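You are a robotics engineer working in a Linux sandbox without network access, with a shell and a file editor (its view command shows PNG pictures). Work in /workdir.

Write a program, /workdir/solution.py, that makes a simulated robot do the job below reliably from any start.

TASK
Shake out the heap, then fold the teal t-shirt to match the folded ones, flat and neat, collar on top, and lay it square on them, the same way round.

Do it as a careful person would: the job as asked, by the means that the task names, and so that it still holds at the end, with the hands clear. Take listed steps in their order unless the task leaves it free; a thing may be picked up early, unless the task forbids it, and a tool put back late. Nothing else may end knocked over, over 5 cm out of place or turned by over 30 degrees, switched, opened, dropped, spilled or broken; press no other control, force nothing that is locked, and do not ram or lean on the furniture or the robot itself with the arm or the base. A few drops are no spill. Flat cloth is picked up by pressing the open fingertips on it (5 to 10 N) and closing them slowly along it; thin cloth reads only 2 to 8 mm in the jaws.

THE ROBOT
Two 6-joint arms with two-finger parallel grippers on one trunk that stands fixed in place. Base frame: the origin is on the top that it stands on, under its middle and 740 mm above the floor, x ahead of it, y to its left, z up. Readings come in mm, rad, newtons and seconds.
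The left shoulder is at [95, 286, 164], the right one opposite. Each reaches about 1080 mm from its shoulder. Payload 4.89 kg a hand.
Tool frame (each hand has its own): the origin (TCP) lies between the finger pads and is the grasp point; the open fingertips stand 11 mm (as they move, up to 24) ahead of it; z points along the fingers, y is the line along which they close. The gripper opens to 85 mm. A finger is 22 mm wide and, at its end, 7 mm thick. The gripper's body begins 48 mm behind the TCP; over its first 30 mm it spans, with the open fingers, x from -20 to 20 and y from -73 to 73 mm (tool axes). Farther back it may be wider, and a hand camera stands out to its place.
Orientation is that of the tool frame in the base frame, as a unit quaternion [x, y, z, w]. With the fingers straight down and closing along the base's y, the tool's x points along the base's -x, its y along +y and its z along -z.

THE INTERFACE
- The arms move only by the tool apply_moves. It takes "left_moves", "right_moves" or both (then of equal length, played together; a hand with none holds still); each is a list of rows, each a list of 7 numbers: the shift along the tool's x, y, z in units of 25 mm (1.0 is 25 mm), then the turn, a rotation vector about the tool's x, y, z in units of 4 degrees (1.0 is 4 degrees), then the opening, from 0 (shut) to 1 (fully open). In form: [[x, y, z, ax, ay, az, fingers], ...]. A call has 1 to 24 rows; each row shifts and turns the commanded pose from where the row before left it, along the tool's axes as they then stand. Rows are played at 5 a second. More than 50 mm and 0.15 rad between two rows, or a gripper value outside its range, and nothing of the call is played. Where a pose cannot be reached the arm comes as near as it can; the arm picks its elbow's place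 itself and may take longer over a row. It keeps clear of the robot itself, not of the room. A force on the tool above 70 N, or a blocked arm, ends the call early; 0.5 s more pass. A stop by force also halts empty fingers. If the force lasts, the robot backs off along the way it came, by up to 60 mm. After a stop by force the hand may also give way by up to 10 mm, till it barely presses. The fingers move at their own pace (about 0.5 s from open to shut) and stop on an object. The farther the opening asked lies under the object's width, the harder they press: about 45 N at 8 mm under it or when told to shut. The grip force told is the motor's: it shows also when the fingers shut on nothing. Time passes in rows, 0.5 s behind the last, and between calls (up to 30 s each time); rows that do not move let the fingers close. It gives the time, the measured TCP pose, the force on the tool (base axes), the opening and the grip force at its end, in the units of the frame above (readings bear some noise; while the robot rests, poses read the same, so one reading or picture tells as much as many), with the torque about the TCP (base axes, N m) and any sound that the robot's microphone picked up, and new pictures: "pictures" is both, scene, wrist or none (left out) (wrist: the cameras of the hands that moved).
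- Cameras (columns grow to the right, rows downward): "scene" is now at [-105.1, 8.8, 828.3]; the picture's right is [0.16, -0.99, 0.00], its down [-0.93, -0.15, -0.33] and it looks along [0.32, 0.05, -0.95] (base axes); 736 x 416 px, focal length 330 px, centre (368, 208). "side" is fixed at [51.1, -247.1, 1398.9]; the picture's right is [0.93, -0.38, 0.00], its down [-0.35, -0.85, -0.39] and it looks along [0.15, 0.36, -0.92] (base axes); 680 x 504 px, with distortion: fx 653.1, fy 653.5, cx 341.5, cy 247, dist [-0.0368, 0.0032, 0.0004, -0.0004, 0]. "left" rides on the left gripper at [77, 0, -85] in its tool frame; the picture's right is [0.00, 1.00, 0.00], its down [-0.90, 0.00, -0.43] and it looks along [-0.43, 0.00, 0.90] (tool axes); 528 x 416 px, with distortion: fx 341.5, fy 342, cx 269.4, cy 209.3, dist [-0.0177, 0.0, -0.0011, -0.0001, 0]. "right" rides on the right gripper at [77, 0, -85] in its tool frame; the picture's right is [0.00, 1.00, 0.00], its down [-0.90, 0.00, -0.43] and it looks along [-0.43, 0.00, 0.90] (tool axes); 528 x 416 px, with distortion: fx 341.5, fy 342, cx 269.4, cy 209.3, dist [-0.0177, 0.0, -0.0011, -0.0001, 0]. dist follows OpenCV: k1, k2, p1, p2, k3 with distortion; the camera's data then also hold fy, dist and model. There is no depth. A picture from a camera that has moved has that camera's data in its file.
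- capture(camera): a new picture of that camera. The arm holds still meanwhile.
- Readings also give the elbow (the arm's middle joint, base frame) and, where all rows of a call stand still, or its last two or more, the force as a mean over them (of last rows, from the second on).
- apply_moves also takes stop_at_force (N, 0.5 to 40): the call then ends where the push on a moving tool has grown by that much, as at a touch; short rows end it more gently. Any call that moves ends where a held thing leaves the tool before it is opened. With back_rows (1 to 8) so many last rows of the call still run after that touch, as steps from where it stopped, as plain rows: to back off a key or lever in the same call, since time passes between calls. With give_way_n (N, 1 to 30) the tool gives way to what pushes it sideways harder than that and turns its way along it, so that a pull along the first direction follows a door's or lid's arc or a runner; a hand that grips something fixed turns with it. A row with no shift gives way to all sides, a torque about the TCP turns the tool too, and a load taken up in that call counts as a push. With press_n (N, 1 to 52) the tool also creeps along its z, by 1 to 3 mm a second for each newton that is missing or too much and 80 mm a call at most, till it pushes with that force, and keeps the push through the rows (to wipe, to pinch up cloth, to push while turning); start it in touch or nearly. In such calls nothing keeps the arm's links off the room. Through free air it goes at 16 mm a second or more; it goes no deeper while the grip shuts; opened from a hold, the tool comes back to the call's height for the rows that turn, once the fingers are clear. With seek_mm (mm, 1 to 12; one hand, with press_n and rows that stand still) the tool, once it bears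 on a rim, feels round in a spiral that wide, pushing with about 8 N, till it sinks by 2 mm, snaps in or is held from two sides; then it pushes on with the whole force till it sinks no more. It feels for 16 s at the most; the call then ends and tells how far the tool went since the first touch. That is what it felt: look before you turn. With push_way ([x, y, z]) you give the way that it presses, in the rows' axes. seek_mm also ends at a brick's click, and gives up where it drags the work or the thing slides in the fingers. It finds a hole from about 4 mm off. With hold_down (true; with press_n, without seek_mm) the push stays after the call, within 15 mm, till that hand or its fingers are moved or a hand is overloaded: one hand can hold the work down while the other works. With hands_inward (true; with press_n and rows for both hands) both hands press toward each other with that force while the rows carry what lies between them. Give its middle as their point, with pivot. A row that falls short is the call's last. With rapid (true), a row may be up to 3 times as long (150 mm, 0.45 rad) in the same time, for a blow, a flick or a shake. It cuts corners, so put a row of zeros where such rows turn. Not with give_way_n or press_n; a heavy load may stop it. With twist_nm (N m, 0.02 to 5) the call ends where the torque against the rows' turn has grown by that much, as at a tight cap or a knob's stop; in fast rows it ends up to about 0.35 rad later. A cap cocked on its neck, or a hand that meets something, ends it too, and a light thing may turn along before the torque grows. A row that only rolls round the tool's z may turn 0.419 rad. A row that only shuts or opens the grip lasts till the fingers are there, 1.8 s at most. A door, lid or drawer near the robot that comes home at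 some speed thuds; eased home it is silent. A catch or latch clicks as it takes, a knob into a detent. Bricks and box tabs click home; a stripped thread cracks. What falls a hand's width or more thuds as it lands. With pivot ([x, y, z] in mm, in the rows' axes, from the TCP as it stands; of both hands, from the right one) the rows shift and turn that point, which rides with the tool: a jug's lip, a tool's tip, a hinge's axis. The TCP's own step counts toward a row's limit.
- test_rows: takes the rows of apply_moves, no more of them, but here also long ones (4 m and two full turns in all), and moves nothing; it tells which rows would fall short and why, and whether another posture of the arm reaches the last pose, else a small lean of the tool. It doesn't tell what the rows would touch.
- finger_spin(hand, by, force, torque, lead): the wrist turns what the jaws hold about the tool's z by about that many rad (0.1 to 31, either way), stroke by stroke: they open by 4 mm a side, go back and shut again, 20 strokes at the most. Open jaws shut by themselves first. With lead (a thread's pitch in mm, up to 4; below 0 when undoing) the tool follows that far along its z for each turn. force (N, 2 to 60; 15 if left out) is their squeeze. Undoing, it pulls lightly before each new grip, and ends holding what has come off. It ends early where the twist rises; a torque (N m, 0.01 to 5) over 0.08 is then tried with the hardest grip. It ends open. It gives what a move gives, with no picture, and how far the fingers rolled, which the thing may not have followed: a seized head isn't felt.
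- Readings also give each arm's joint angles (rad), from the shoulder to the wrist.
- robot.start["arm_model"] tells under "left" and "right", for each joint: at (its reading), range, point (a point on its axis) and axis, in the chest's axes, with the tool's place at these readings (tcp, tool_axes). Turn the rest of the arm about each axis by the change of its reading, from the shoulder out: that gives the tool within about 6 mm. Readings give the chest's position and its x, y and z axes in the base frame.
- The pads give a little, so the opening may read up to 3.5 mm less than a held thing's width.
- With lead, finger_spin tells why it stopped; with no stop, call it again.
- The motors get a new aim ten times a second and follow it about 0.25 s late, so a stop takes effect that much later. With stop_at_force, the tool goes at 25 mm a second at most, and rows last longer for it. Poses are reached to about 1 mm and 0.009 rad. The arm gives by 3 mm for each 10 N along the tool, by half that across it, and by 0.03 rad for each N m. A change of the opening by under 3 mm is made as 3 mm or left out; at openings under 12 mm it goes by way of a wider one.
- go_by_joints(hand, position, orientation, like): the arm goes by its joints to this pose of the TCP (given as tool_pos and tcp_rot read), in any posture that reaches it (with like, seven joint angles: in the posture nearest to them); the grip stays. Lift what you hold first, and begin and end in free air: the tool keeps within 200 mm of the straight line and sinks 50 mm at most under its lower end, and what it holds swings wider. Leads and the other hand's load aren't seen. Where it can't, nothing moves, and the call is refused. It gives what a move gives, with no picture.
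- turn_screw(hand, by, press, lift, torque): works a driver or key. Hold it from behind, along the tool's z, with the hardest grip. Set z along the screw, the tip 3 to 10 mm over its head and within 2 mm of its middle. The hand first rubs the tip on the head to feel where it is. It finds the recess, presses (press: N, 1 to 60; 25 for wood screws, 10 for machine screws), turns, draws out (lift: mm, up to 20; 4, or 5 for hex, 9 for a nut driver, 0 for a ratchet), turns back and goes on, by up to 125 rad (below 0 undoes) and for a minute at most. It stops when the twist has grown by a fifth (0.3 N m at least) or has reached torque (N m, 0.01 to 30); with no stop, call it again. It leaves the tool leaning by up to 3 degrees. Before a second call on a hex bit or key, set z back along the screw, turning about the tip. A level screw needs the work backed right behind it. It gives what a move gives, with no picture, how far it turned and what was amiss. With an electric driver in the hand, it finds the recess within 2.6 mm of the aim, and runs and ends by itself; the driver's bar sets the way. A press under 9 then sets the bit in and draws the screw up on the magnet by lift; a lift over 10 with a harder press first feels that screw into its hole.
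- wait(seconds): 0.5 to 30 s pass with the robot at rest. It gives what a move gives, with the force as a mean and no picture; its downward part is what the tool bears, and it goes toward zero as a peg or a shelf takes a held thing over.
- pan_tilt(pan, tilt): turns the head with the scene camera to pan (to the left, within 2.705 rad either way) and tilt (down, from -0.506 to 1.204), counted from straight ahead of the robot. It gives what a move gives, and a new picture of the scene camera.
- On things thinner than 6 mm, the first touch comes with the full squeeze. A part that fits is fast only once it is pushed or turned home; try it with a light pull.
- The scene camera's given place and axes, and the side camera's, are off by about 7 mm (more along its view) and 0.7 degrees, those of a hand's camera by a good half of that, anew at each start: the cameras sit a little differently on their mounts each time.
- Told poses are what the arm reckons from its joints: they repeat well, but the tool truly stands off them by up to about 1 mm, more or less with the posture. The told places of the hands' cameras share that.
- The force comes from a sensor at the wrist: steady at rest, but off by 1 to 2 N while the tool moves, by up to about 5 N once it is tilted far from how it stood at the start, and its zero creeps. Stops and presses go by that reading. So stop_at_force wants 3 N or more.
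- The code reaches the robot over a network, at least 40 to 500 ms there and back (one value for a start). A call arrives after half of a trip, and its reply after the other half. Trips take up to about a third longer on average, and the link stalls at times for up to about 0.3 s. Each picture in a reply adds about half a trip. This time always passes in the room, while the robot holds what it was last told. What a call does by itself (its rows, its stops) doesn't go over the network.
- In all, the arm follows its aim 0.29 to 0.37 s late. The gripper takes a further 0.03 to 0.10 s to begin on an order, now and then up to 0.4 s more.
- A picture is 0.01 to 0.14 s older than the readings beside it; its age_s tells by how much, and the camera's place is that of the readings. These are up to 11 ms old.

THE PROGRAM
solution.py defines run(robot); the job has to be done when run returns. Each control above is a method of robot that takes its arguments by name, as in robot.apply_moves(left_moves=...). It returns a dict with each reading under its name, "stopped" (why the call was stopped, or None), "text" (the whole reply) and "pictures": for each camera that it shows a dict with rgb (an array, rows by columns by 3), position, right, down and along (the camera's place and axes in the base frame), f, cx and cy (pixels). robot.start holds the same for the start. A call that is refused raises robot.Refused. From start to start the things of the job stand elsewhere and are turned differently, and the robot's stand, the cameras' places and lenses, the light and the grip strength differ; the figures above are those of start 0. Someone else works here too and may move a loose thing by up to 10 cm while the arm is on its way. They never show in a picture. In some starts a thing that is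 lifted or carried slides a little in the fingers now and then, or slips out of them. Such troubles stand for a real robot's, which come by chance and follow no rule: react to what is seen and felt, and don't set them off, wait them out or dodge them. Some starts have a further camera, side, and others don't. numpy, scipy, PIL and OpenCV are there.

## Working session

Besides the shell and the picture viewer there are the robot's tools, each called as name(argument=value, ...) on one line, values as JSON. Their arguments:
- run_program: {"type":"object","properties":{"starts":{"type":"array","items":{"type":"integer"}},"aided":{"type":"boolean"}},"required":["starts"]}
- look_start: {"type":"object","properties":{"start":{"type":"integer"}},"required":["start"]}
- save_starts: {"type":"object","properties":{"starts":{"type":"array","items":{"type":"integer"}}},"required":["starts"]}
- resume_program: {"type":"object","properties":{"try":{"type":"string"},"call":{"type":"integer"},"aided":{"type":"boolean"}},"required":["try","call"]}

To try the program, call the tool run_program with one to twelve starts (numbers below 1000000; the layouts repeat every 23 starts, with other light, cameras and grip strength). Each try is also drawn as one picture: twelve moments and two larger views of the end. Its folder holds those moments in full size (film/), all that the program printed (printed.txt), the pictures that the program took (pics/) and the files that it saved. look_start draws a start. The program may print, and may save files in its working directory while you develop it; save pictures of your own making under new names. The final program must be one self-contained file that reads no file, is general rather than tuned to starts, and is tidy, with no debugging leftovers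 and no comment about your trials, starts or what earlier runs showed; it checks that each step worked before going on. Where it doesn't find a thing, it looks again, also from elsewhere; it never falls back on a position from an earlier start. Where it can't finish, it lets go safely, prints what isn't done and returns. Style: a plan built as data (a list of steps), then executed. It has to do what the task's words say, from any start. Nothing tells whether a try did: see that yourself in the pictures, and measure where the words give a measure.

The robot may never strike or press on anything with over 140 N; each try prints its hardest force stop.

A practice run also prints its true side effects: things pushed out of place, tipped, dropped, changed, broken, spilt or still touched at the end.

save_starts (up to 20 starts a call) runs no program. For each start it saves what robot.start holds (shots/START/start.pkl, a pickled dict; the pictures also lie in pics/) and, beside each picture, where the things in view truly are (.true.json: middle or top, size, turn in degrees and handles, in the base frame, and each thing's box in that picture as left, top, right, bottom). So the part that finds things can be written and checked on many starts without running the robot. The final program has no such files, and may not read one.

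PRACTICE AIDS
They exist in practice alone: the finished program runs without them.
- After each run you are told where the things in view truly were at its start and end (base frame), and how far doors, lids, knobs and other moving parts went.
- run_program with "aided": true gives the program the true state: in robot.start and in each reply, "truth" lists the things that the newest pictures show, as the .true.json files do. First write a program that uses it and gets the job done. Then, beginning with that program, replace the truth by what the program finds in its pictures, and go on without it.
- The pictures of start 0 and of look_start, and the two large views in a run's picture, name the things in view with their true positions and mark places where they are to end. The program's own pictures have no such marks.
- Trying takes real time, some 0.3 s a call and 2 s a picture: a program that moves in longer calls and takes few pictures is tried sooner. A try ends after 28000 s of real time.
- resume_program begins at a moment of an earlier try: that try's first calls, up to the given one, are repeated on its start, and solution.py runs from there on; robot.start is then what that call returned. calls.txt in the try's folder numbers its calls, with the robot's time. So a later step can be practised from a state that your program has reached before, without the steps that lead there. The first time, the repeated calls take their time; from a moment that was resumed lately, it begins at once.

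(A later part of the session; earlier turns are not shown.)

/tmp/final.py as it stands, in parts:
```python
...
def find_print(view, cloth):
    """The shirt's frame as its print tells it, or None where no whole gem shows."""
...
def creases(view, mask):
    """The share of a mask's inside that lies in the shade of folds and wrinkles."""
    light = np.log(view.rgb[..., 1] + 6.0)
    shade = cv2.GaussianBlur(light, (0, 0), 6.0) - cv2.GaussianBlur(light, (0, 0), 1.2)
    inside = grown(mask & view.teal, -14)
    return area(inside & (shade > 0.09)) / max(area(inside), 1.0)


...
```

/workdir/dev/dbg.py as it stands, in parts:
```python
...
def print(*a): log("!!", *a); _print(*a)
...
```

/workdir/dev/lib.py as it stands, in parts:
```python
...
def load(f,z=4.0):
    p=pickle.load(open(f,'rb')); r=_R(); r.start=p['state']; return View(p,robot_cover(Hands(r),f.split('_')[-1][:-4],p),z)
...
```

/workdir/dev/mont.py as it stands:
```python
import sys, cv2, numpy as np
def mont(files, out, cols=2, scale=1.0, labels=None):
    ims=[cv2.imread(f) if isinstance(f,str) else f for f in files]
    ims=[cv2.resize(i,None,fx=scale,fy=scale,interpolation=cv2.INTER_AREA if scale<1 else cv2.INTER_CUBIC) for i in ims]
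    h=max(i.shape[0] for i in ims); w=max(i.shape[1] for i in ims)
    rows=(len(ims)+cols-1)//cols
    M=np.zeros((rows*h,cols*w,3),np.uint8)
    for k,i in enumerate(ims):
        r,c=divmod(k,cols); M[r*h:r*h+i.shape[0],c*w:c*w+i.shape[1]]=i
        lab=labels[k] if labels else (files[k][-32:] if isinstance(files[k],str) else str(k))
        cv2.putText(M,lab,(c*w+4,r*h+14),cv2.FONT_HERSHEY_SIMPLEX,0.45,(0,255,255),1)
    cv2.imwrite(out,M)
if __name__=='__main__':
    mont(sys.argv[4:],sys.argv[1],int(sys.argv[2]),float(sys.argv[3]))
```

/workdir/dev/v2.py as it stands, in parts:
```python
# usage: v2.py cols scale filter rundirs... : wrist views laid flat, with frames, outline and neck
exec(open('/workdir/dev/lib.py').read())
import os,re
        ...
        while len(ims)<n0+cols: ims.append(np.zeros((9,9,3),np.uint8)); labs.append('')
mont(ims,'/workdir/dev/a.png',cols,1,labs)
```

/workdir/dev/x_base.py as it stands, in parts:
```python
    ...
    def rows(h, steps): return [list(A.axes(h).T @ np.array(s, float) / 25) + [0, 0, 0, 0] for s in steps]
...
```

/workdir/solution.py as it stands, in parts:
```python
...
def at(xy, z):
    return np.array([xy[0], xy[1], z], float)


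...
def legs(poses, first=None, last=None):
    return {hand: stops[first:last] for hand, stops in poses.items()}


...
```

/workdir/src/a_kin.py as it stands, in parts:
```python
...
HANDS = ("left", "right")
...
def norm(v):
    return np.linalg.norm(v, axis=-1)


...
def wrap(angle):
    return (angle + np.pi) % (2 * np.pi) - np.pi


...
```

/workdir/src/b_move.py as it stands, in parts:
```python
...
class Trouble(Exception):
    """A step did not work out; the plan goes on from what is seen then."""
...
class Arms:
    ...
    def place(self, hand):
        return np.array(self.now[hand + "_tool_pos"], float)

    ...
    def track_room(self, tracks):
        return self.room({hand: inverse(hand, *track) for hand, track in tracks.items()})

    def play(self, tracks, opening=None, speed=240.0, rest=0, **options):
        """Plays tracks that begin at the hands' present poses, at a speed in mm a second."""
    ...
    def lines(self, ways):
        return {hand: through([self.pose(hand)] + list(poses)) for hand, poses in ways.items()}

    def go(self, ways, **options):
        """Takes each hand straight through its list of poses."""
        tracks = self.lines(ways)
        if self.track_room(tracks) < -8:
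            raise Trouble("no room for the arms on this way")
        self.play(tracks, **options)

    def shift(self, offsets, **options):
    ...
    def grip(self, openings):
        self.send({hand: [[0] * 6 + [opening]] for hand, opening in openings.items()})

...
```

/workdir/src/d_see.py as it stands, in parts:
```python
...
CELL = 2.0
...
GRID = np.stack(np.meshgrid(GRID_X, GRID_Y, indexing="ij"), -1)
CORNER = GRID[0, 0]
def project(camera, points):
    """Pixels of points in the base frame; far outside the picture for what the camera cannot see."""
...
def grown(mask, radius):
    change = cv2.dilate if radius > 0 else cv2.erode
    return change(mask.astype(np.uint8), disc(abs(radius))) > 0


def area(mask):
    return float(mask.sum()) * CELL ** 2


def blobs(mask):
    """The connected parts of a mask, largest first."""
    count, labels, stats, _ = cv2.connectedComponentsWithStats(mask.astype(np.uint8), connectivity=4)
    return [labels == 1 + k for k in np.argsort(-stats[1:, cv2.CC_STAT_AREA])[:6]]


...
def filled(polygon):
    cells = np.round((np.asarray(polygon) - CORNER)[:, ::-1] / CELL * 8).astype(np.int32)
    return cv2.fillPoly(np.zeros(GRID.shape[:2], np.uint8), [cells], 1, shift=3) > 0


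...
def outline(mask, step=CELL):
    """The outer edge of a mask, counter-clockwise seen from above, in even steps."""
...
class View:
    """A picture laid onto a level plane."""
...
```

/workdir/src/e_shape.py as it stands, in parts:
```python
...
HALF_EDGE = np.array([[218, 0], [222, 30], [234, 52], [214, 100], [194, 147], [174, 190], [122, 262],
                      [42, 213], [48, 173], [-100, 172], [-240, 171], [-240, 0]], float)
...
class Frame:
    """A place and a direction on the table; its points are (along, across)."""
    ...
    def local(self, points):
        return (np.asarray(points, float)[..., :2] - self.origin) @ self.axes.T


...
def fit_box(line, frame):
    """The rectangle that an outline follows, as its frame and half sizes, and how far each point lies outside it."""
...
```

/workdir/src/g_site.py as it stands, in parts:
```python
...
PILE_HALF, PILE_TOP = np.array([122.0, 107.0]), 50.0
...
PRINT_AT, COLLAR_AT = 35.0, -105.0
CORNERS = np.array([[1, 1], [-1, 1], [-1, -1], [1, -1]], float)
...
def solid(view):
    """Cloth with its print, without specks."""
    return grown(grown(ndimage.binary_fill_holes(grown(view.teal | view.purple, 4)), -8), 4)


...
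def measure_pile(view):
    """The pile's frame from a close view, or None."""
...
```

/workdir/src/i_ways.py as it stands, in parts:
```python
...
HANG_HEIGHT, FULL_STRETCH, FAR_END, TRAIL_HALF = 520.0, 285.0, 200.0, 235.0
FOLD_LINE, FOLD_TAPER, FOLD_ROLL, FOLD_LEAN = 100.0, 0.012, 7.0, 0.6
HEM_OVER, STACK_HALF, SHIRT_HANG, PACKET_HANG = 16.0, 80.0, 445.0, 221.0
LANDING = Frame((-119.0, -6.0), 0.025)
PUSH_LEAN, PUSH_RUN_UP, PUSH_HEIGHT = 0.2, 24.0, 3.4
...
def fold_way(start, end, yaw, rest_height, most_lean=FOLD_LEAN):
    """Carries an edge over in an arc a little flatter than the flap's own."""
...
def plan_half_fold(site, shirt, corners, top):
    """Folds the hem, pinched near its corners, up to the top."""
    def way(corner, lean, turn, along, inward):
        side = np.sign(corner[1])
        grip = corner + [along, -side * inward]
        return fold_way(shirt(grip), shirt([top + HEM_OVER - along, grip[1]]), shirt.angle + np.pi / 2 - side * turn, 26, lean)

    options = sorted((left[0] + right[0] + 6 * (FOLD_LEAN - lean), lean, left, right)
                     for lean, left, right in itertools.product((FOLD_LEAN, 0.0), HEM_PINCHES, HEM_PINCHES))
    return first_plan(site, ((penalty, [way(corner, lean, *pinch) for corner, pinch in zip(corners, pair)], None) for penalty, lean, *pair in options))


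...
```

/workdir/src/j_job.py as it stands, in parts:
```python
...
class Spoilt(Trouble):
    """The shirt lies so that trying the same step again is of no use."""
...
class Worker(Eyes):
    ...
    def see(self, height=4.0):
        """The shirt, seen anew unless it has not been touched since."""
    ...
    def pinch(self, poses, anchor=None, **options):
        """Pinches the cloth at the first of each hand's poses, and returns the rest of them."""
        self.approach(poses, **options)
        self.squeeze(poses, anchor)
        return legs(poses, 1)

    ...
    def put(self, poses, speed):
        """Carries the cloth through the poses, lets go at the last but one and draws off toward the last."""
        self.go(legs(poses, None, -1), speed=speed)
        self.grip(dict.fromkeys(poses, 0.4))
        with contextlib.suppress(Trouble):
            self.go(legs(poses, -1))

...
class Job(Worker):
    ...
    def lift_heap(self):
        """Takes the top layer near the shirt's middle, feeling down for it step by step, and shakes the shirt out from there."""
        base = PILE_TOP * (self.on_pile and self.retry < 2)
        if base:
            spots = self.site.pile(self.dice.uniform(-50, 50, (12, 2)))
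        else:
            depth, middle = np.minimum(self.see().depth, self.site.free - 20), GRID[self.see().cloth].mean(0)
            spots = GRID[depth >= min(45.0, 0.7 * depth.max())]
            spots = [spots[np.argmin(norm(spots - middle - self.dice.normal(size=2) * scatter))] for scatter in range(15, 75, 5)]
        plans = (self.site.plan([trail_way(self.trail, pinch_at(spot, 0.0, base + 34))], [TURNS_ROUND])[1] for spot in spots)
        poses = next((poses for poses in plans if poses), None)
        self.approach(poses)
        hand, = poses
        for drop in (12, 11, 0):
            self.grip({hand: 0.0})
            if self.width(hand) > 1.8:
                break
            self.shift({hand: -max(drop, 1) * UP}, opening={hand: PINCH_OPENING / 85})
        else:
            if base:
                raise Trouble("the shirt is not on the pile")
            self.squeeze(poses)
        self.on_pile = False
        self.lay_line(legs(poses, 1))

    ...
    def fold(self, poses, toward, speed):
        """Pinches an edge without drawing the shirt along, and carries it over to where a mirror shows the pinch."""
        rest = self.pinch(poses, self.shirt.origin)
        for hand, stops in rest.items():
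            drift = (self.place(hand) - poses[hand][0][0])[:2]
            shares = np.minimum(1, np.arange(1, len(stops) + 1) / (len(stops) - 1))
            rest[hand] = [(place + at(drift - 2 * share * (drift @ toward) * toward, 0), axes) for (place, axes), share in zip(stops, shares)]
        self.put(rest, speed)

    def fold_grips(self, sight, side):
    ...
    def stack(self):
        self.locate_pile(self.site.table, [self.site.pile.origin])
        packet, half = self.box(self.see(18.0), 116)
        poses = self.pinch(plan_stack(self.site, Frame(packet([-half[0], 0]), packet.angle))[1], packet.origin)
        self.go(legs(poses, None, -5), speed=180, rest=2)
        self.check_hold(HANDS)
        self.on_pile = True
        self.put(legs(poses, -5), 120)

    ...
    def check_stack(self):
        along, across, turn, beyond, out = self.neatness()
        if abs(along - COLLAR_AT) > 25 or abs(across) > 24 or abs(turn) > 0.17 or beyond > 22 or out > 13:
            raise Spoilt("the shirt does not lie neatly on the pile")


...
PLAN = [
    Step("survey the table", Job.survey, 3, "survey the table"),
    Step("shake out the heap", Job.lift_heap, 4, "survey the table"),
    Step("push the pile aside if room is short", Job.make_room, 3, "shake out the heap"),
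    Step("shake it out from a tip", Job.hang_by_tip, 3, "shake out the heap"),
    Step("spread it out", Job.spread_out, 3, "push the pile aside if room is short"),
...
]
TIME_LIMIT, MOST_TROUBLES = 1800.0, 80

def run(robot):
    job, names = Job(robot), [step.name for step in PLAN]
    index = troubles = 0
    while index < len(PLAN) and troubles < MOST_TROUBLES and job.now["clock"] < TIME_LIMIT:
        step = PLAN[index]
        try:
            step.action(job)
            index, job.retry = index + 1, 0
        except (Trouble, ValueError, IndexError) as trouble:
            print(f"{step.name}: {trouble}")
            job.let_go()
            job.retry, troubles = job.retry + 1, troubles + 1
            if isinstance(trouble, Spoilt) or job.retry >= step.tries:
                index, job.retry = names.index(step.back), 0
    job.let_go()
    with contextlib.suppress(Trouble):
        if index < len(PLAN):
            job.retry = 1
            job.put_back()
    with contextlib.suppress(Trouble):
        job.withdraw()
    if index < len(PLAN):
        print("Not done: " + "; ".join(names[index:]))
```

```bash
cd /workdir; cat > dev/u.py <<'E'
# helpers for tidy runs: pictures from pics/
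exec(open('/workdir/dev/lib.py').read())
import os
def pics(d):
    out=[]
    for f in sorted(glob.glob(d+'/pics/*.json')):
        n,name=os.path.basename(f)[:-5].split('_')[:2]
        if name in HANDS and int(n)>0 and not f.endswith('true.json'): out.append((int(n),name,f))
    return sorted(out)
def cam(f):
    c={k:(np.array(v) if isinstance(v,list) else v) for k,v in json.load(open(f)).items()}; c['rgb']=cv2.imread(f[:-4]+'png')[...,::-1].copy(); return c
def view(f,z):
    c=cam(f); return View(c,np.zeros(c['rgb'].shape[:2],np.uint8),z)
def patch(c,frame,z,half=190,scale=1.0):
    a=np.arange(half,-half,-1/scale); P=frame(np.stack(np.meshgrid(a,a,indexing='ij'),-1))
    p=project(c,np.dstack([P,np.full(P.shape[:2],z)])).astype(np.float32); return cv2.remap(c['rgb'][...,::-1].copy(),p,None,cv2.INTER_LINEAR)
def mark(im,P,col,half=190,scale=1.0): cv2.polylines(im,[np.round((half-np.asarray(P))[:,::-1]*scale).astype(np.int32)],True,col,1)
def times(d): return {int(l.split()[0]):float(l.split()[1]) for l in open(d+'/calls.txt')}
E
cat > /tmp/q85.py <<'E'
exec(open('/workdir/dev/u.py').read())
ims=[];labs=[]
for d in sorted(glob.glob('/workdir/runs/'+sys.argv[1])):
    pile=None; prev=None; last=None
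    for n,name,f in pics(d):
        v=view(f,45.); p=None
        try: p=measure_pile(v)
        except Exception: pass
        c=v.camera; hit=c['position'][:2]
        if p is not None and norm(hit-p.origin)<140 and pile is None: pile=p
        # a stack view follows a pile view that follows a packet view
        print(d[-3:],n,name,np.round(c['position']),None if p is None else (p.origin.round(),round(np.degrees(p.angle))))
    break
E
OMP_NUM_THREADS=1 python3 /tmp/q85.py '028_start209' | tail -12; tail -32 runs/028_start209/calls.txt | tr '\n' ';'
```

```text
209 76 left [324.  94. 646.] None
209 91 left [280. -37. 572.] None
209 100 left [200.  21. 676.] (array([342., 475.]), 300)
209 110 left [259.  76. 633.] (array([335., 478.]), 302)
209 121 left [337. 517. 542.] (array([336., 486.]), 299)
209 124 left [348.  -3. 536.] None
209 135 left [356. 483. 656.] (array([347., 478.]), 299)
209 137 left [348. 493. 570.] (array([348., 478.]), 298)
209 145 left [394. 323. 580.] (array([443., 320.]), 299)
209 152 left [454. 335. 534.] (array([436., 317.]), 299)
209 160 left [418. 296. 620.] (array([437., 318.]), 298)
209 168 left [409. 328. 601.] (array([439., 325.]), 298)
111 327.2 s capture;112 328.6 s apply_moves;113 328.7 s capture;114 330.8 s apply_moves;115 332.0 s apply_moves;116 335.5 s apply_moves;117 343.6 s apply_moves;118 345.0 s apply_moves;119 347.1 s apply_moves;120 347.2 s capture;121 351.0 s apply_moves;122 352.2 s apply_moves;123 355.7 s apply_moves;124 357.9 s apply_moves;125 359.2 s apply_moves;126 361.4 s apply_moves;127 361.5 s capture;128 363.6 s apply_moves;129 364.9 s apply_moves;130 368.4 s apply_moves;131 370.5 s apply_moves;132 371.9 s apply_moves;133 374.1 s apply_moves;134 374.2 s capture;135 376.9 s apply_moves;136 378.2 s apply_moves;137 381.7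 s apply_moves;138 383.9 s apply_moves;139 385.2 s apply_moves;140 388.0 s apply_moves;141 388.1 s capture;142 389.9 s apply_moves;
```

```bash
cd /workdir; cat > /tmp/q86.py <<'E'
exec(open('/workdir/dev/u.py').read())
found=[]
for d in sorted(glob.glob('/workdir/runs/'+sys.argv[1])):
    P=pics(d); caps=[(int(l.split()[0]),float(l.split()[1])) for l in open(d+'/calls.txt') if 'capture' in l]
    assert len(caps)==len(P),(d,len(caps),len(P))
    piles=[]
    for (n,name,f) in P:
        c=cam(f); v=View(c,np.zeros(c['rgb'].shape[:2],np.uint8),45.)
        try: p=measure_pile(v)
        except Exception: p=None
        piles.append(p if p is not None and norm(c['position'][:2]-p.origin)<110 else None)
    for k in range(2,len(P)):
        if piles[k-1] is not None and 8<=caps[k][0]-caps[k-1][0]<=13 and caps[k-1][0]-caps[k-2][0]<=3 and norm(cam(P[k][2])['position'][:2]-piles[k-1].origin)<130 and caps[k][1]>150 and piles[k-2] is None:
            found.append((d[-3:],caps[k],P[k-2][2],P[k][2],(*piles[k-1].origin,piles[k-1].angle),P[k-1][2],[p[2] for p in P[max(0,k-8):k-2]]))
pickle.dump(found,open(sys.argv[2],'wb')); print([(f[0],f[1]) for f in found])
E
OMP_NUM_THREADS=1 python3 /tmp/q86.py '028_start2[01][789012]' /tmp/s1.pkl & OMP_NUM_THREADS=1 python3 /tmp/q86.py '028_start21[3456]' /tmp/s2.pkl; wait; cat > /tmp/q87.py <<'E'
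exec(open('/workdir/dev/u.py').read())
F=sorted(sum((pickle.load(open(f,'rb')) for f in sys.argv[1:]),[])); ims=[];labs=[]
for s,cap,fp,fs,pile,_,_ in F:
    pile=Frame(pile[:2],pile[2]); c=cam(fs); v=view(fs,PILE_TOP+15); cl=blobs(solid(v)&filled(pile(CORNERS*(PILE_HALF+120)))); pr=find_print(v,cl[0])
    box,half,misses=fit_box(outline(cl[0]),pile); beyond=(abs(pile.local(box(CORNERS*half)))-PILE_HALF).max()
    r=(*pile.local(pr(HALF_EDGE[0])),wrap(pr.angle+np.pi-pile.angle),beyond,misses.max()) if pr else None
    ok=r and not(abs(r[0]-COLLAR_AT)>25 or abs(r[1])>24 or abs(r[2])>.17 or r[3]>22 or r[4]>13)
    print(s,cap,'OK' if ok else '--',r and np.round(r,2).tolist(),'box',pile.local(box.origin).round(),(2*half).round(),round(wrap(box.angle-pile.angle),2))
    im=patch(c,Frame(pile.origin,pile.angle+np.pi),62.,170,0.8); mark(im,CORNERS*PILE_HALF,(0,255,255),170,0.8); ims.append(im); labs.append(f'{s} t{cap[1]:.0f} '+('OK' if ok else 'no'))
mont(ims,'/workdir/dev/a.png',7,1,labs)
E
OMP_NUM_THREADS=1 python3 /tmp/q87.py /tmp/s1.pkl /tmp/s2.pkl
```

```text
[]
[]Traceback (most recent call last):
  File "/tmp/q87.py", line 10, in <module>
    mont(ims,'/workdir/dev/a.png',7,1,labs)
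    ~~~~^^^^^^^^^^^^^^^^^^^^^^^^^^^^^^^^^^^
  File "/workdir/dev/mont.py", line 5, in mont
    h=max(i.shape[0] for i in ims); w=max(i.shape[1] for i in ims)
ValueError: max() iterable argument is empty
```

View /workdir/dev/a.png

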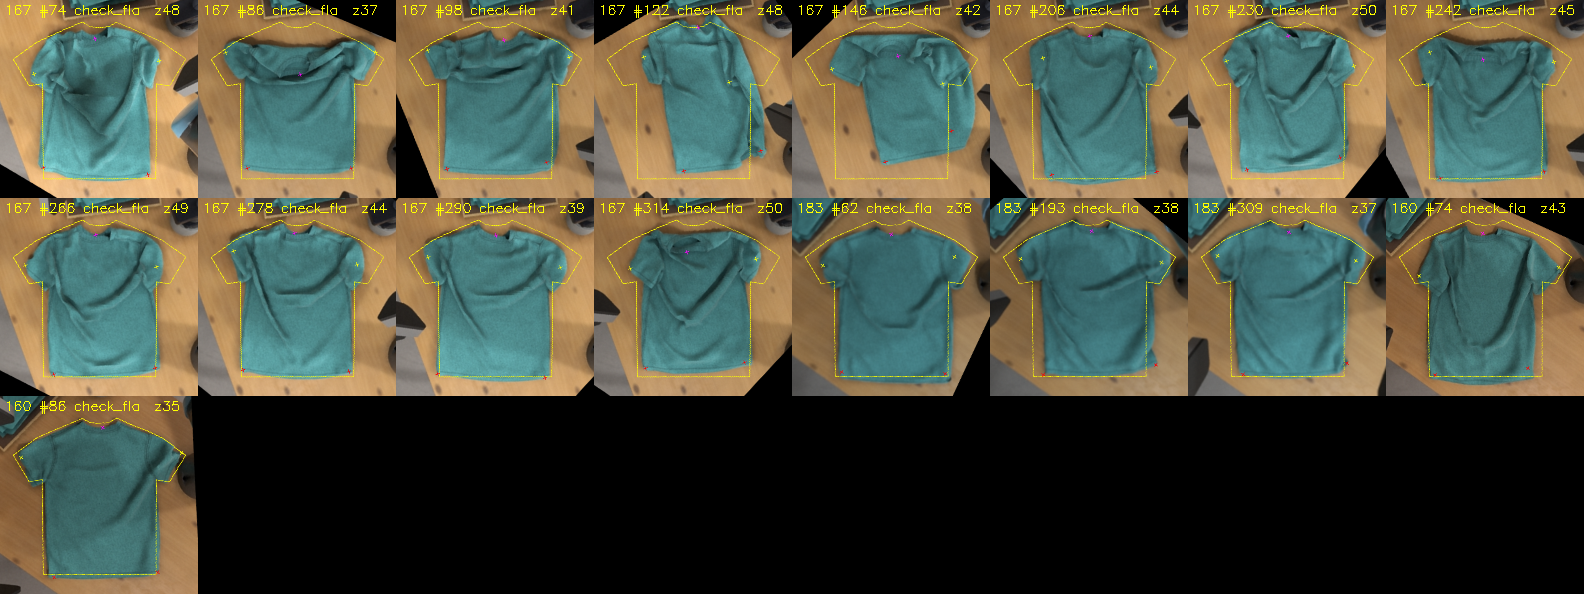

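```bash
cd /workdir; python3 - <<'E'
s=open('/tmp/q86.py').read(); i=s.index('    for k in range(2')
open('/tmp/q86.py','w').write(s[:i]+'''    for k in range(2,len(P)):
        j=k-2 if piles[k-2] is not None else k-3
        if j>=0 and piles[j] is not None and 7<=caps[k][0]-caps[k-1][0]<=13 and caps[k-1][0]-caps[j][0]<=5 and norm(cam(P[k][2])['position'][:2]-piles[j].origin)<140 and caps[k][1]>150 and norm(cam(P[k-1][2])['position'][:2]-piles[j].origin)>130:
            found.append((d[-3:],caps[k],P[k-1][2],P[k][2],(*piles[j].origin,piles[j].angle),P[j][2],[p[2] for p in P[max(0,j-6):j]]))
pickle.dump(found,open(sys.argv[2],'wb')); print([(f[0],f[1]) for f in found])
''')
E
OMP_NUM_THREADS=1 python3 /tmp/q86.py '028_start2[01][789012]' /tmp/s1.pkl & OMP_NUM_THREADS=1 python3 /tmp/q86.py '028_start21[3456]' /tmp/s2.pkl; wait; rm dev/a.png; OMP_NUM_THREADS=1 python3 /tmp/q87.py /tmp/s1.pkl /tmp/s2.pkl
```

```text
[('213', (299, 875.9)), ('213', (463, 1385.6)), ('213', (601, 1772.4)), ('214', (139, 408.1)), ('215', (442, 1179.4)), ('216', (211, 634.8))]
[('207', (114, 322.6)), ('208', (160, 436.8)), ('209', (111, 327.2)), ('210', (142, 477.6)), ('211', (124, 327.1)), ('211', (238, 626.4)), ('211', (468, 1212.6)), ('211', (624, 1601.8)), ('212', (164, 455.5)), ('212', (302, 821.5)), ('212', (438, 1160.9)), ('217', (138, 450.4)), ('218', (202, 520.2))]
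207 (114, 322.6) OK [-98.73, -4.14, 0.04, 3.03, 4.92] box [ 3. -3.] [238. 213.] -0.01
208 (160, 436.8) OK [-103.11, 7.28, 0.02, 4.81, 6.24] box [2. 4.] [235. 213.] 0.01
209 (111, 327.2) OK [-95.83, 8.18, 0.01, 10.11, 9.35] box [11.  0.] [239. 217.] 0.02
210 (142, 477.6) -- [-116.81, -19.28, 0.07, 25.32, 7.33] box [  2. -11.] [227. 234.] 0.04
211 (124, 327.1) -- [-130.48, 6.25, -0.04, 11.65, 7.61] box [-9.  2.] [242. 233.] -0.01
211 (238, 626.4) -- [-98.89, 28.72, 0.0, 17.16, 6.99] box [ 9. 12.] [233. 219.] -0.02
211 (468, 1212.6) -- [-89.13, 26.03, 0.01, 11.77, 9.75] box [16.  3.] [230. 230.] -0.01
211 (624, 1601.8) OK [-85.02, 10.74, 0.06, 17.49, 8.23] box [16.  7.] [236. 222.] -0.05
212 (164, 455.5) -- [-99.73, -21.35, 0.08, 14.69, 13.31] box [9. 8.] [234. 216.] -0.05
212 (302, 821.5) -- [-101.06, -5.41, 0.09, 7.13, 16.56] box [8. 8.] [236. 208.] -0.02
212 (438, 1160.9) -- [-84.47, -42.91, 0.2, 19.29, 11.34] box [3. 8.] [225. 226.] -0.05
213 (299, 875.9) -- None box [-23. -48.] [422. 117.] -0.05
213 (463, 1385.6) -- [-100.85, -30.66, 0.02, 27.88, 7.4] box [ 15. -16.] [231. 229.] 0.04
213 (601, 1772.4) -- [-130.12, 2.0, -0.14, 9.64, 6.74] box [ 0. -6.] [240. 217.] 0.02
214 (139, 408.1) OK [-106.25, 0.59, 0.03, 10.24, 8.66] box [ 3. -3.] [240. 222.] 0.03
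215 (442, 1179.4) OK [-101.16, -23.92, 0.04, 10.12, 6.59] box [ 4. -7.] [241. 218.] -0.01
216 (211, 634.8) OK [-100.9, -4.13, -0.02, 10.75, 8.55] box [ 6. -3.] [240. 221.] 0.03
217 (138, 450.4) OK [-85.23, -12.85, 0.1, 4.38, 7.23] box [8. 3.] [236. 217.] -0.0
218 (202, 520.2) OK [-108.46, -13.69, 0.07, 19.48, 8.06] box [ 2. -7.] [231. 227.] 0.06
```

View /workdir/dev/a.png

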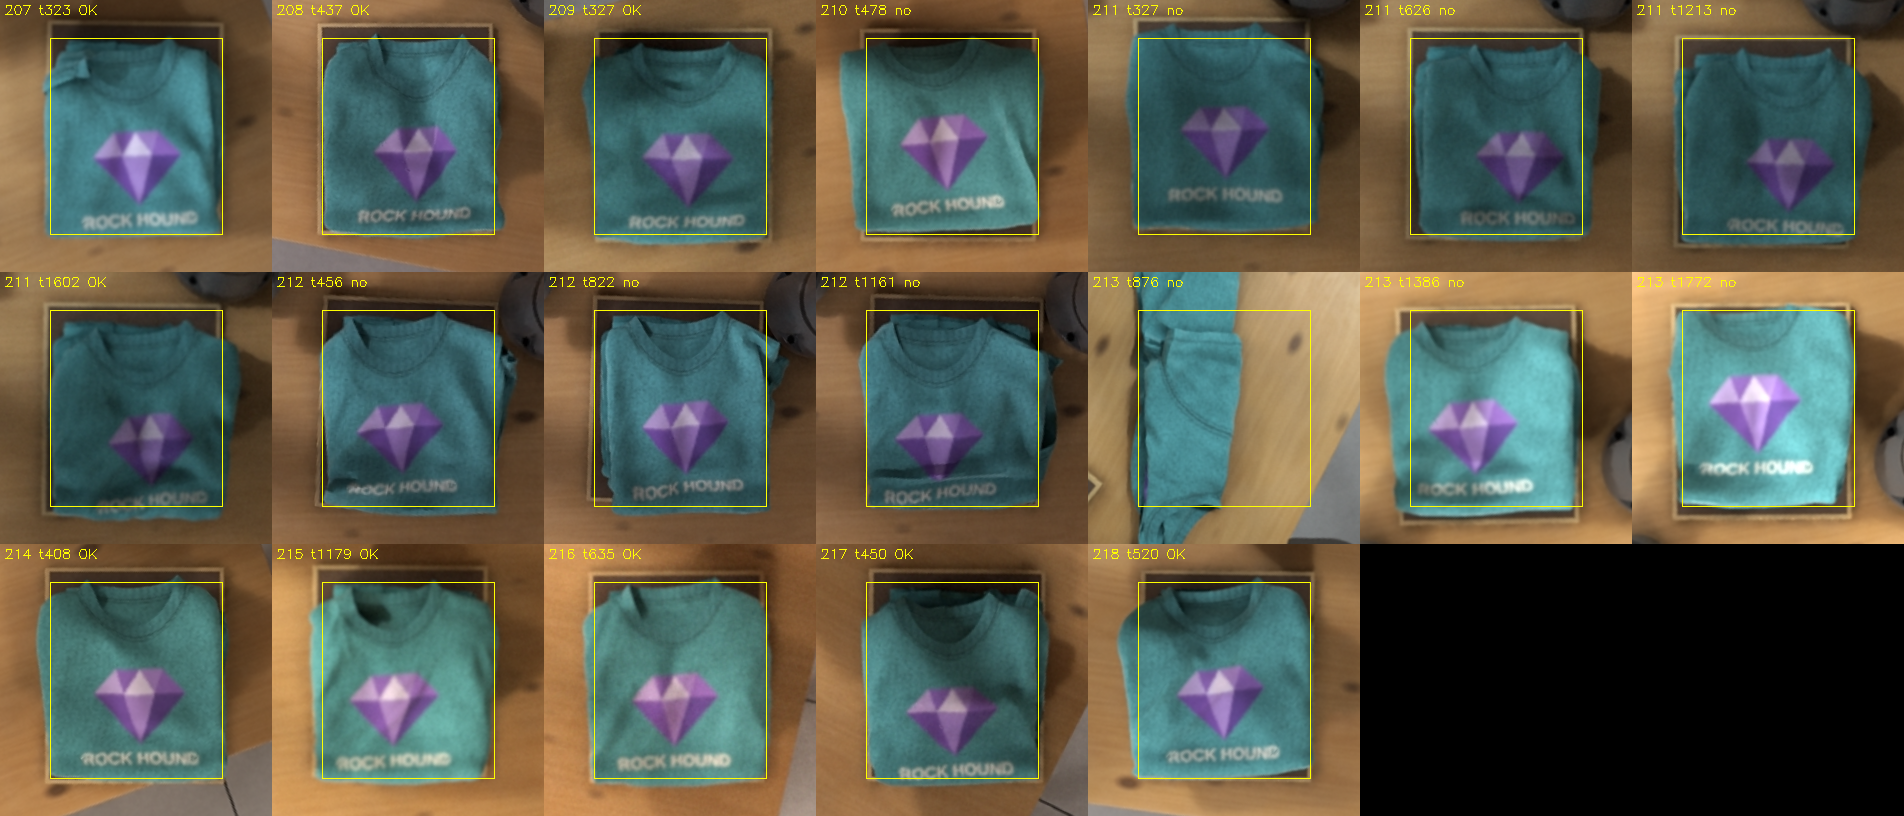

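```bash
cd /workdir; cat > /tmp/q88.py <<'E'
exec(open('/workdir/dev/u.py').read())
F=sorted(sum((pickle.load(open(f,'rb')) for f in sys.argv[2:]),[])); rows=[[],[],[],[],[]];labs=[]
for s,cap,fp,fs,pile,_,before in F:
    if s not in sys.argv[1] or cap[0]==299: continue
    pile=Frame(pile[:2],pile[2]); hide=filled(pile(CORNERS*(PILE_HALF+22)))
    def cloth(f,z):
        v=view(f,z); return v,blobs(solid(v)&~hide)[0]
    seq=before[::-1]; v,m=cloth(seq[0],8.); r=cv2.minAreaRect(GRID[m].astype(np.float32)); a=np.radians(r[2])+(np.pi/2 if r[1][0]<r[1][1] else 0)
    if np.cos(a-pile.angle)<0: a+=np.pi
    C,_,_=fit_box(outline(m),Frame(r[0],a))
    areas=[area(cloth(f,4.)[1]) for f in seq]; flat=next(f for f,A in zip(seq,areas) if A>0.97*max(areas))
    for row,(f,z) in zip(rows,((flat,4.),(seq[0],8.))):
        im=patch(cam(f),C,z,270,0.5); mark(im,CORNERS*[234,105],(0,255,255),270,0.5); row.append(im[:,20:-20])
    C2=Frame(C([117,0]),C.angle); im=patch(cam(fp),C2,18.,170,0.8); mark(im,CORNERS*[117,105],(0,255,255),170,0.8); rows[2].append(im[:270,21:-21])
    im=patch(cam(fs),Frame(pile.origin,pile.angle+np.pi),62.,170,0.8); mark(im,CORNERS*PILE_HALF,(0,255,255),170,0.8); rows[3].append(im[:270,21:-21]); labs.append(f'{s} t{cap[1]:.0f}')
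mont(sum(rows,[]),'/workdir/dev/a.png',len(labs),1,labs+['']*3*len(labs))
E
OMP_NUM_THREADS=1 python3 /tmp/q88.py '211 212 213' /tmp/s1.pkl /tmp/s2.pkl
```

```text
(no output)
```

View /workdir/dev/a.png

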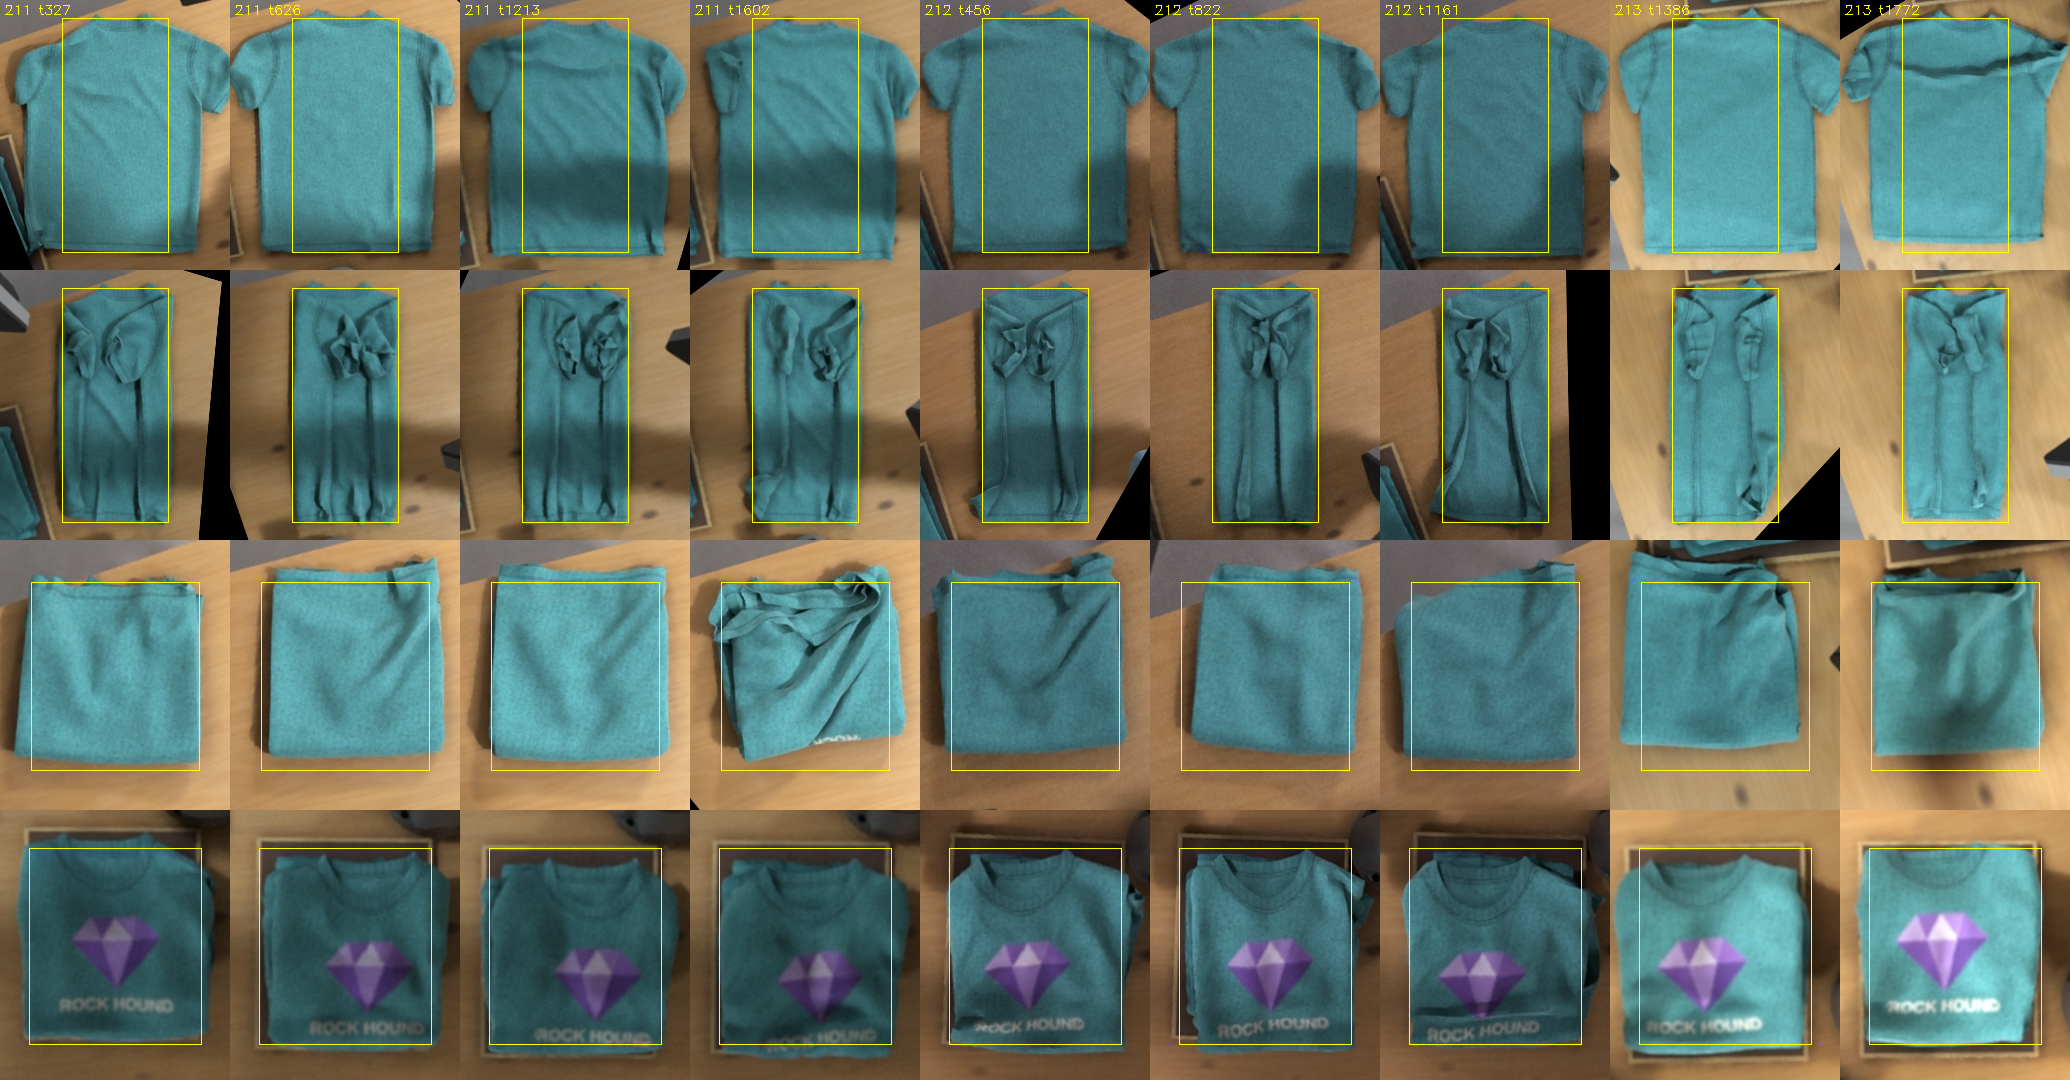

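```bash
cd /workdir; cat > /tmp/q89.py <<'E'
exec(open('/workdir/dev/u.py').read())
import re
F=sorted(sum((pickle.load(open(f,'rb')) for f in sys.argv[1:]),[])); ims=[];labs=[]
def one(tag,v,pile):
    m=blobs(solid(v)&~filled(pile(CORNERS*(PILE_HALF+22))))[0]; r=cv2.minAreaRect(GRID[m].astype(np.float32)); C,half,miss=fit_box(outline(m),Frame(r[0],np.radians(r[2])))
    cr=creases(v,m); ink=area(grown(m,-8)&v.seen&~v.teal)
    print(tag,'crease %.3f ink %.0f out %.0f in %.0f'%(cr,ink,miss.max(),miss.min()),(2*half).round())
    a=np.arange(150,-150,-2.); c=((C(np.stack(np.meshgrid(a,a,indexing='ij'),-1))-CORNER)/CELL).astype(np.float32)
    ims.append(cv2.remap(v.rgb[...,::-1].copy(),c[...,1],c[...,0],cv2.INTER_AREA)); labs.append(tag[:3]+' %.3f'%cr)
for s,cap,fp,fs,pile,_,before in F:
    if cap[0]!=299: one(f'{s} t{cap[1]:.0f}',view(fp,18.),Frame(pile[:2],pile[2]))
for d in sorted(glob.glob('/workdir/runs/027_*')):
    for m in re.finditer(r'#(\d+) t=\S+ real=\S+ cpu=\S+ (left|right) look<see<stack',open(d+'/log.txt').read()):
        f=f'{d}/p{int(m[1]):03d}_{m[2]}.pkl'; p=pickle.load(open(f,'rb'))['pile']; one(d[-3:],load(f,18.),Frame(p[:2],p[2]))
mont(ims,'/workdir/dev/a.png',10,1,labs)
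E
OMP_NUM_THREADS=1 python3 /tmp/q89.py /tmp/s1.pkl /tmp/s2.pkl; awk '$1>440 && $4=="capture"{printf "%s@%s ", $1, $2}' runs/028_start212/calls.txt
```

```text
207 t323 crease 0.019 ink 0 out 9 in -9 [224. 235.]
208 t437 crease 0.061 ink 0 out 15 in -15 [218. 221.]
209 t327 crease 0.128 ink 0 out 8 in -9 [212. 229.]
210 t478 crease 0.015 ink 0 out 12 in -12 [228. 231.]
211 t327 crease 0.033 ink 0 out 6 in -8 [223. 221.]
211 t626 crease 0.052 ink 0 out 9 in -10 [214. 230.]
211 t1213 crease 0.036 ink 0 out 6 in -8 [218. 235.]
211 t1602 crease 0.178 ink 0 out 9 in -10 [220. 204.]
212 t456 crease 0.057 ink 0 out 18 in -7 [225. 219.]
212 t822 crease 0.032 ink 0 out 5 in -12 [200. 222.]
212 t1161 crease 0.029 ink 0 out 14 in -29 [216. 225.]
213 t1386 crease 0.033 ink 0 out 25 in -17 [216. 214.]
213 t1772 crease 0.122 ink 0 out 6 in -8 [221. 202.]
214 t408 crease 0.008 ink 0 out 11 in -8 [219. 235.]
215 t1179 crease 0.098 ink 0 out 8 in -14 [211. 221.]
216 t635 crease 0.091 ink 0 out 5 in -17 [216. 224.]
217 t450 crease 0.033 ink 0 out 9 in -24 [213. 235.]
218 t520 crease 0.018 ink 0 out 9 in -8 [223. 227.]
185 crease 0.054 ink 0 out 9 in -12 [234. 229.]
186 crease 0.089 ink 0 out 5 in -12 [214. 228.]
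189 crease 0.035 ink 0 out 6 in -13 [223. 226.]
190 crease 0.128 ink 0 out 7 in -10 [212. 205.]
191 crease 0.035 ink 0 out 9 in -11 [215. 221.]
192 crease 0.029 ink 0 out 10 in -8 [214. 233.]
194 crease 0.052 ink 0 out 15 in -9 [210. 228.]
201 crease 0.066 ink 0 out 11 in -13 [210. 228.]
202 crease 0.023 ink 0 out 6 in -9 [209. 230.]
203 crease 0.091 ink 0 out 10 in -8 [216. 225.]
203 crease 0.078 ink 0 out 11 in -9 [224. 226.]
460@1205.4 466@1214.8 480@1277.8 482@1281.7 492@1306.4 504@1339.7 516@1372.6 528@1410.0 540@1438.0 556@1486.9 568@1515.3 576@1539.8 584@1559.9 590@1579.7 597@1595.5 604@1616.1 620@1647.1 622@1649.7 632@1671.6 644@1705.8 656@1736.8 668@1770.7 675@1790.9 687@1824.2 
```

View /workdir/dev/a.png

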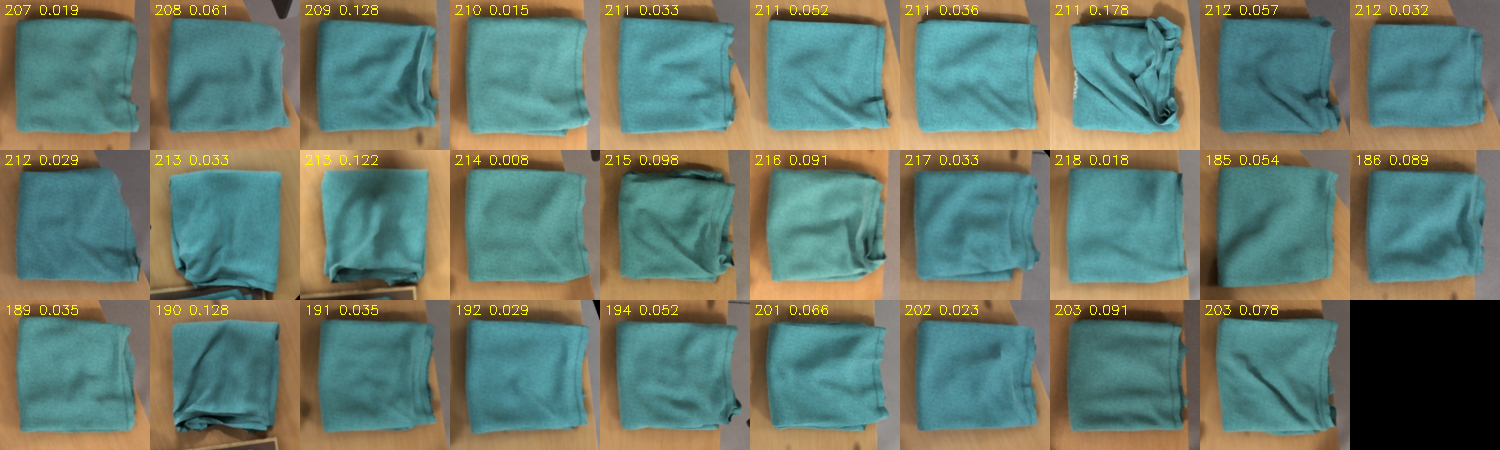

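```bash
cd /workdir; mkdir -p dev/old8; cp src/*.py dev/old8/; cat > /tmp/e4.py <<'E'
def sub(f,a,b,n=1):
    s=open(f).read(); assert s.count(a)==n,(f,a,s.count(a)); open(f,'w').write(s.replace(a,b))
B,I,J='src/b_move.py','src/i_ways.py','src/j_job.py'
sub(B,'''    def go(self, ways, **options):
        """Takes each hand straight through its list of poses."""
        tracks = self.lines(ways)
        if self.track_room(tracks) < -8:
            raise Trouble("no room for the arms on this way")
        self.play(tracks, **options)
''','''    def can_go(self, ways):
        return self.track_room(self.lines(ways)) >= -8

    def go(self, ways, **options):
        """Takes each hand straight through its list of poses."""
        if not self.can_go(ways):
            raise Trouble("no room for the arms on this way")
        self.play(self.lines(ways), **options)
''')
sub(J,'''        rest = self.pinch(poses, self.shirt.origin)
        for hand, stops in rest.items():
            drift = (self.place(hand) - poses[hand][0][0])[:2]
            shares = np.minimum(1, np.arange(1, len(stops) + 1) / (len(stops) - 1))
            rest[hand] = [(place + at(drift - 2 * share * (drift @ toward) * toward, 0), axes) for (place, axes), share in zip(stops, shares)]
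        self.put(rest, speed)
''','''        def corrected(hand, amount):
            drift, stops = amount * (self.place(hand) - poses[hand][0][0])[:2], rest[hand]
            shares = np.minimum(1, np.arange(1, len(stops) + 1) / (len(stops) - 1))
            return [(place + at(drift - 2 * share * (drift @ toward) * toward, 0), axes) for (place, axes), share in zip(stops, shares)]

        rest = self.pinch(poses, self.shirt.origin)
        options = ({hand: corrected(hand, amount) for hand in rest} for amount in (1.0, 0.5))
        self.put(next((ways for ways in options if self.can_go(legs(ways, None, -1))), rest), speed)
''')
sub(I,'''    """Folds the hem, pinched near its corners, up to the top."""
''','''    """Folds the hem, pinched near its corners, up to the top; a corner that stands out is drawn in."""
''')
sub(I,'''        grip = corner + [along, -side * inward]
        return fold_way(shirt(grip), shirt([top + HEM_OVER - along, grip[1]]), shirt.angle + np.pi / 2 - side * turn, 26, lean)
''','''        end = [top + HEM_OVER - along, side * (min(abs(corner[1]), FOLD_LINE + 6) - inward)]
        return fold_way(shirt(corner + [along, -side * inward]), shirt(end), shirt.angle + np.pi / 2 - side * turn, 26, lean)
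''')
sub(I,'FOLD_LEAN = 100.0,','FOLD_LEAN = 98.0,')
sub(I,'LANDING = Frame((-119.0, -6.0), 0.025)','LANDING = Frame((-122.0, -6.0), 0.025)')
sub(J,'''            if base:
                raise Trouble("the shirt is not on the pile")
''','')
sub(J,'''        packet, half = self.box(self.see(18.0), 116)
''','''        sight = self.see(18.0)
        packet, half = self.box(sight, 116)
        if creases(sight.view, sight.cloth) > 0.15:
            raise Spoilt("the folded shirt is crumpled")
''')
sub(J,'if abs(along - COLLAR_AT) > 25 or abs(across) > 24 or','if not -32 < along - COLLAR_AT < 25 or abs(across) > 26 or')
sub(J,'TIME_LIMIT, MOST_TROUBLES = 1800.0, 80','TIME_LIMIT, TIME_TO_REFOLD, MOST_TROUBLES = 1800.0, 350.0, 80')
sub(J,'''    while index < len(PLAN) and troubles < MOST_TROUBLES and job.now["clock"] < TIME_LIMIT:
''','''    while index < len(PLAN):
''')
sub(J,'''            job.retry, troubles = job.retry + 1, troubles + 1
''','''            job.retry, troubles = job.retry + 1, troubles + 1
            if troubles >= MOST_TROUBLES or job.now["clock"] + TIME_TO_REFOLD * job.on_pile > TIME_LIMIT:
                break
''')
E
python3 /tmp/e4.py; cat src/[a-y]_*.py > solution.py; python3 -m py_compile solution.py; tail -32 solution.py; (OMP_NUM_THREADS=1 UP=0 timeout 200 python3 dev/mock.py 5 12 13 > /tmp/m1 2>&1 &  OMP_NUM_THREADS=1 UP=0 timeout 200 python3 dev/mock.py 14 16 20 21 > /tmp/m2 2>&1; wait); cat /tmp/m1 /tmp/m2 | cut -c1-200 | tail -30
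```

```text
    Step("lay it on the pile", Job.stack, 3, "shake out the heap"),
    Step("check it on the pile", Job.check_stack, 3, "shake out the heap"),
    Step("push the pile back", Job.put_back, 3, "push the pile back"),
]
TIME_LIMIT, TIME_TO_REFOLD, MOST_TROUBLES = 1800.0, 350.0, 80


def run(robot):
    job, names = Job(robot), [step.name for step in PLAN]
    index = troubles = 0
    while index < len(PLAN):
        step = PLAN[index]
        try:
            step.action(job)
            index, job.retry = index + 1, 0
        except (Trouble, ValueError, IndexError) as trouble:
            print(f"{step.name}: {trouble}")
            job.let_go()
            job.retry, troubles = job.retry + 1, troubles + 1
            if troubles >= MOST_TROUBLES or job.now["clock"] + TIME_TO_REFOLD * job.on_pile > TIME_LIMIT:
                break
            if isinstance(trouble, Spoilt) or job.retry >= step.tries:
                index, job.retry = names.index(step.back), 0
    job.let_go()
    with contextlib.suppress(Trouble):
        if index < len(PLAN):
            job.retry = 1
            job.put_back()
    with contextlib.suppress(Trouble):
        job.withdraw()
    if index < len(PLAN):
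        print("Not done: " + "; ".join(names[index:]))
== 5 clock 166 cpu 46
== 12 clock 161 cpu 24
== 13 clock 159 cpu 83
== 14 clock 157 cpu 25
== 16 clock 160 cpu 27
== 20 clock 161 cpu 23
== 21 clock 160 cpu 26
```

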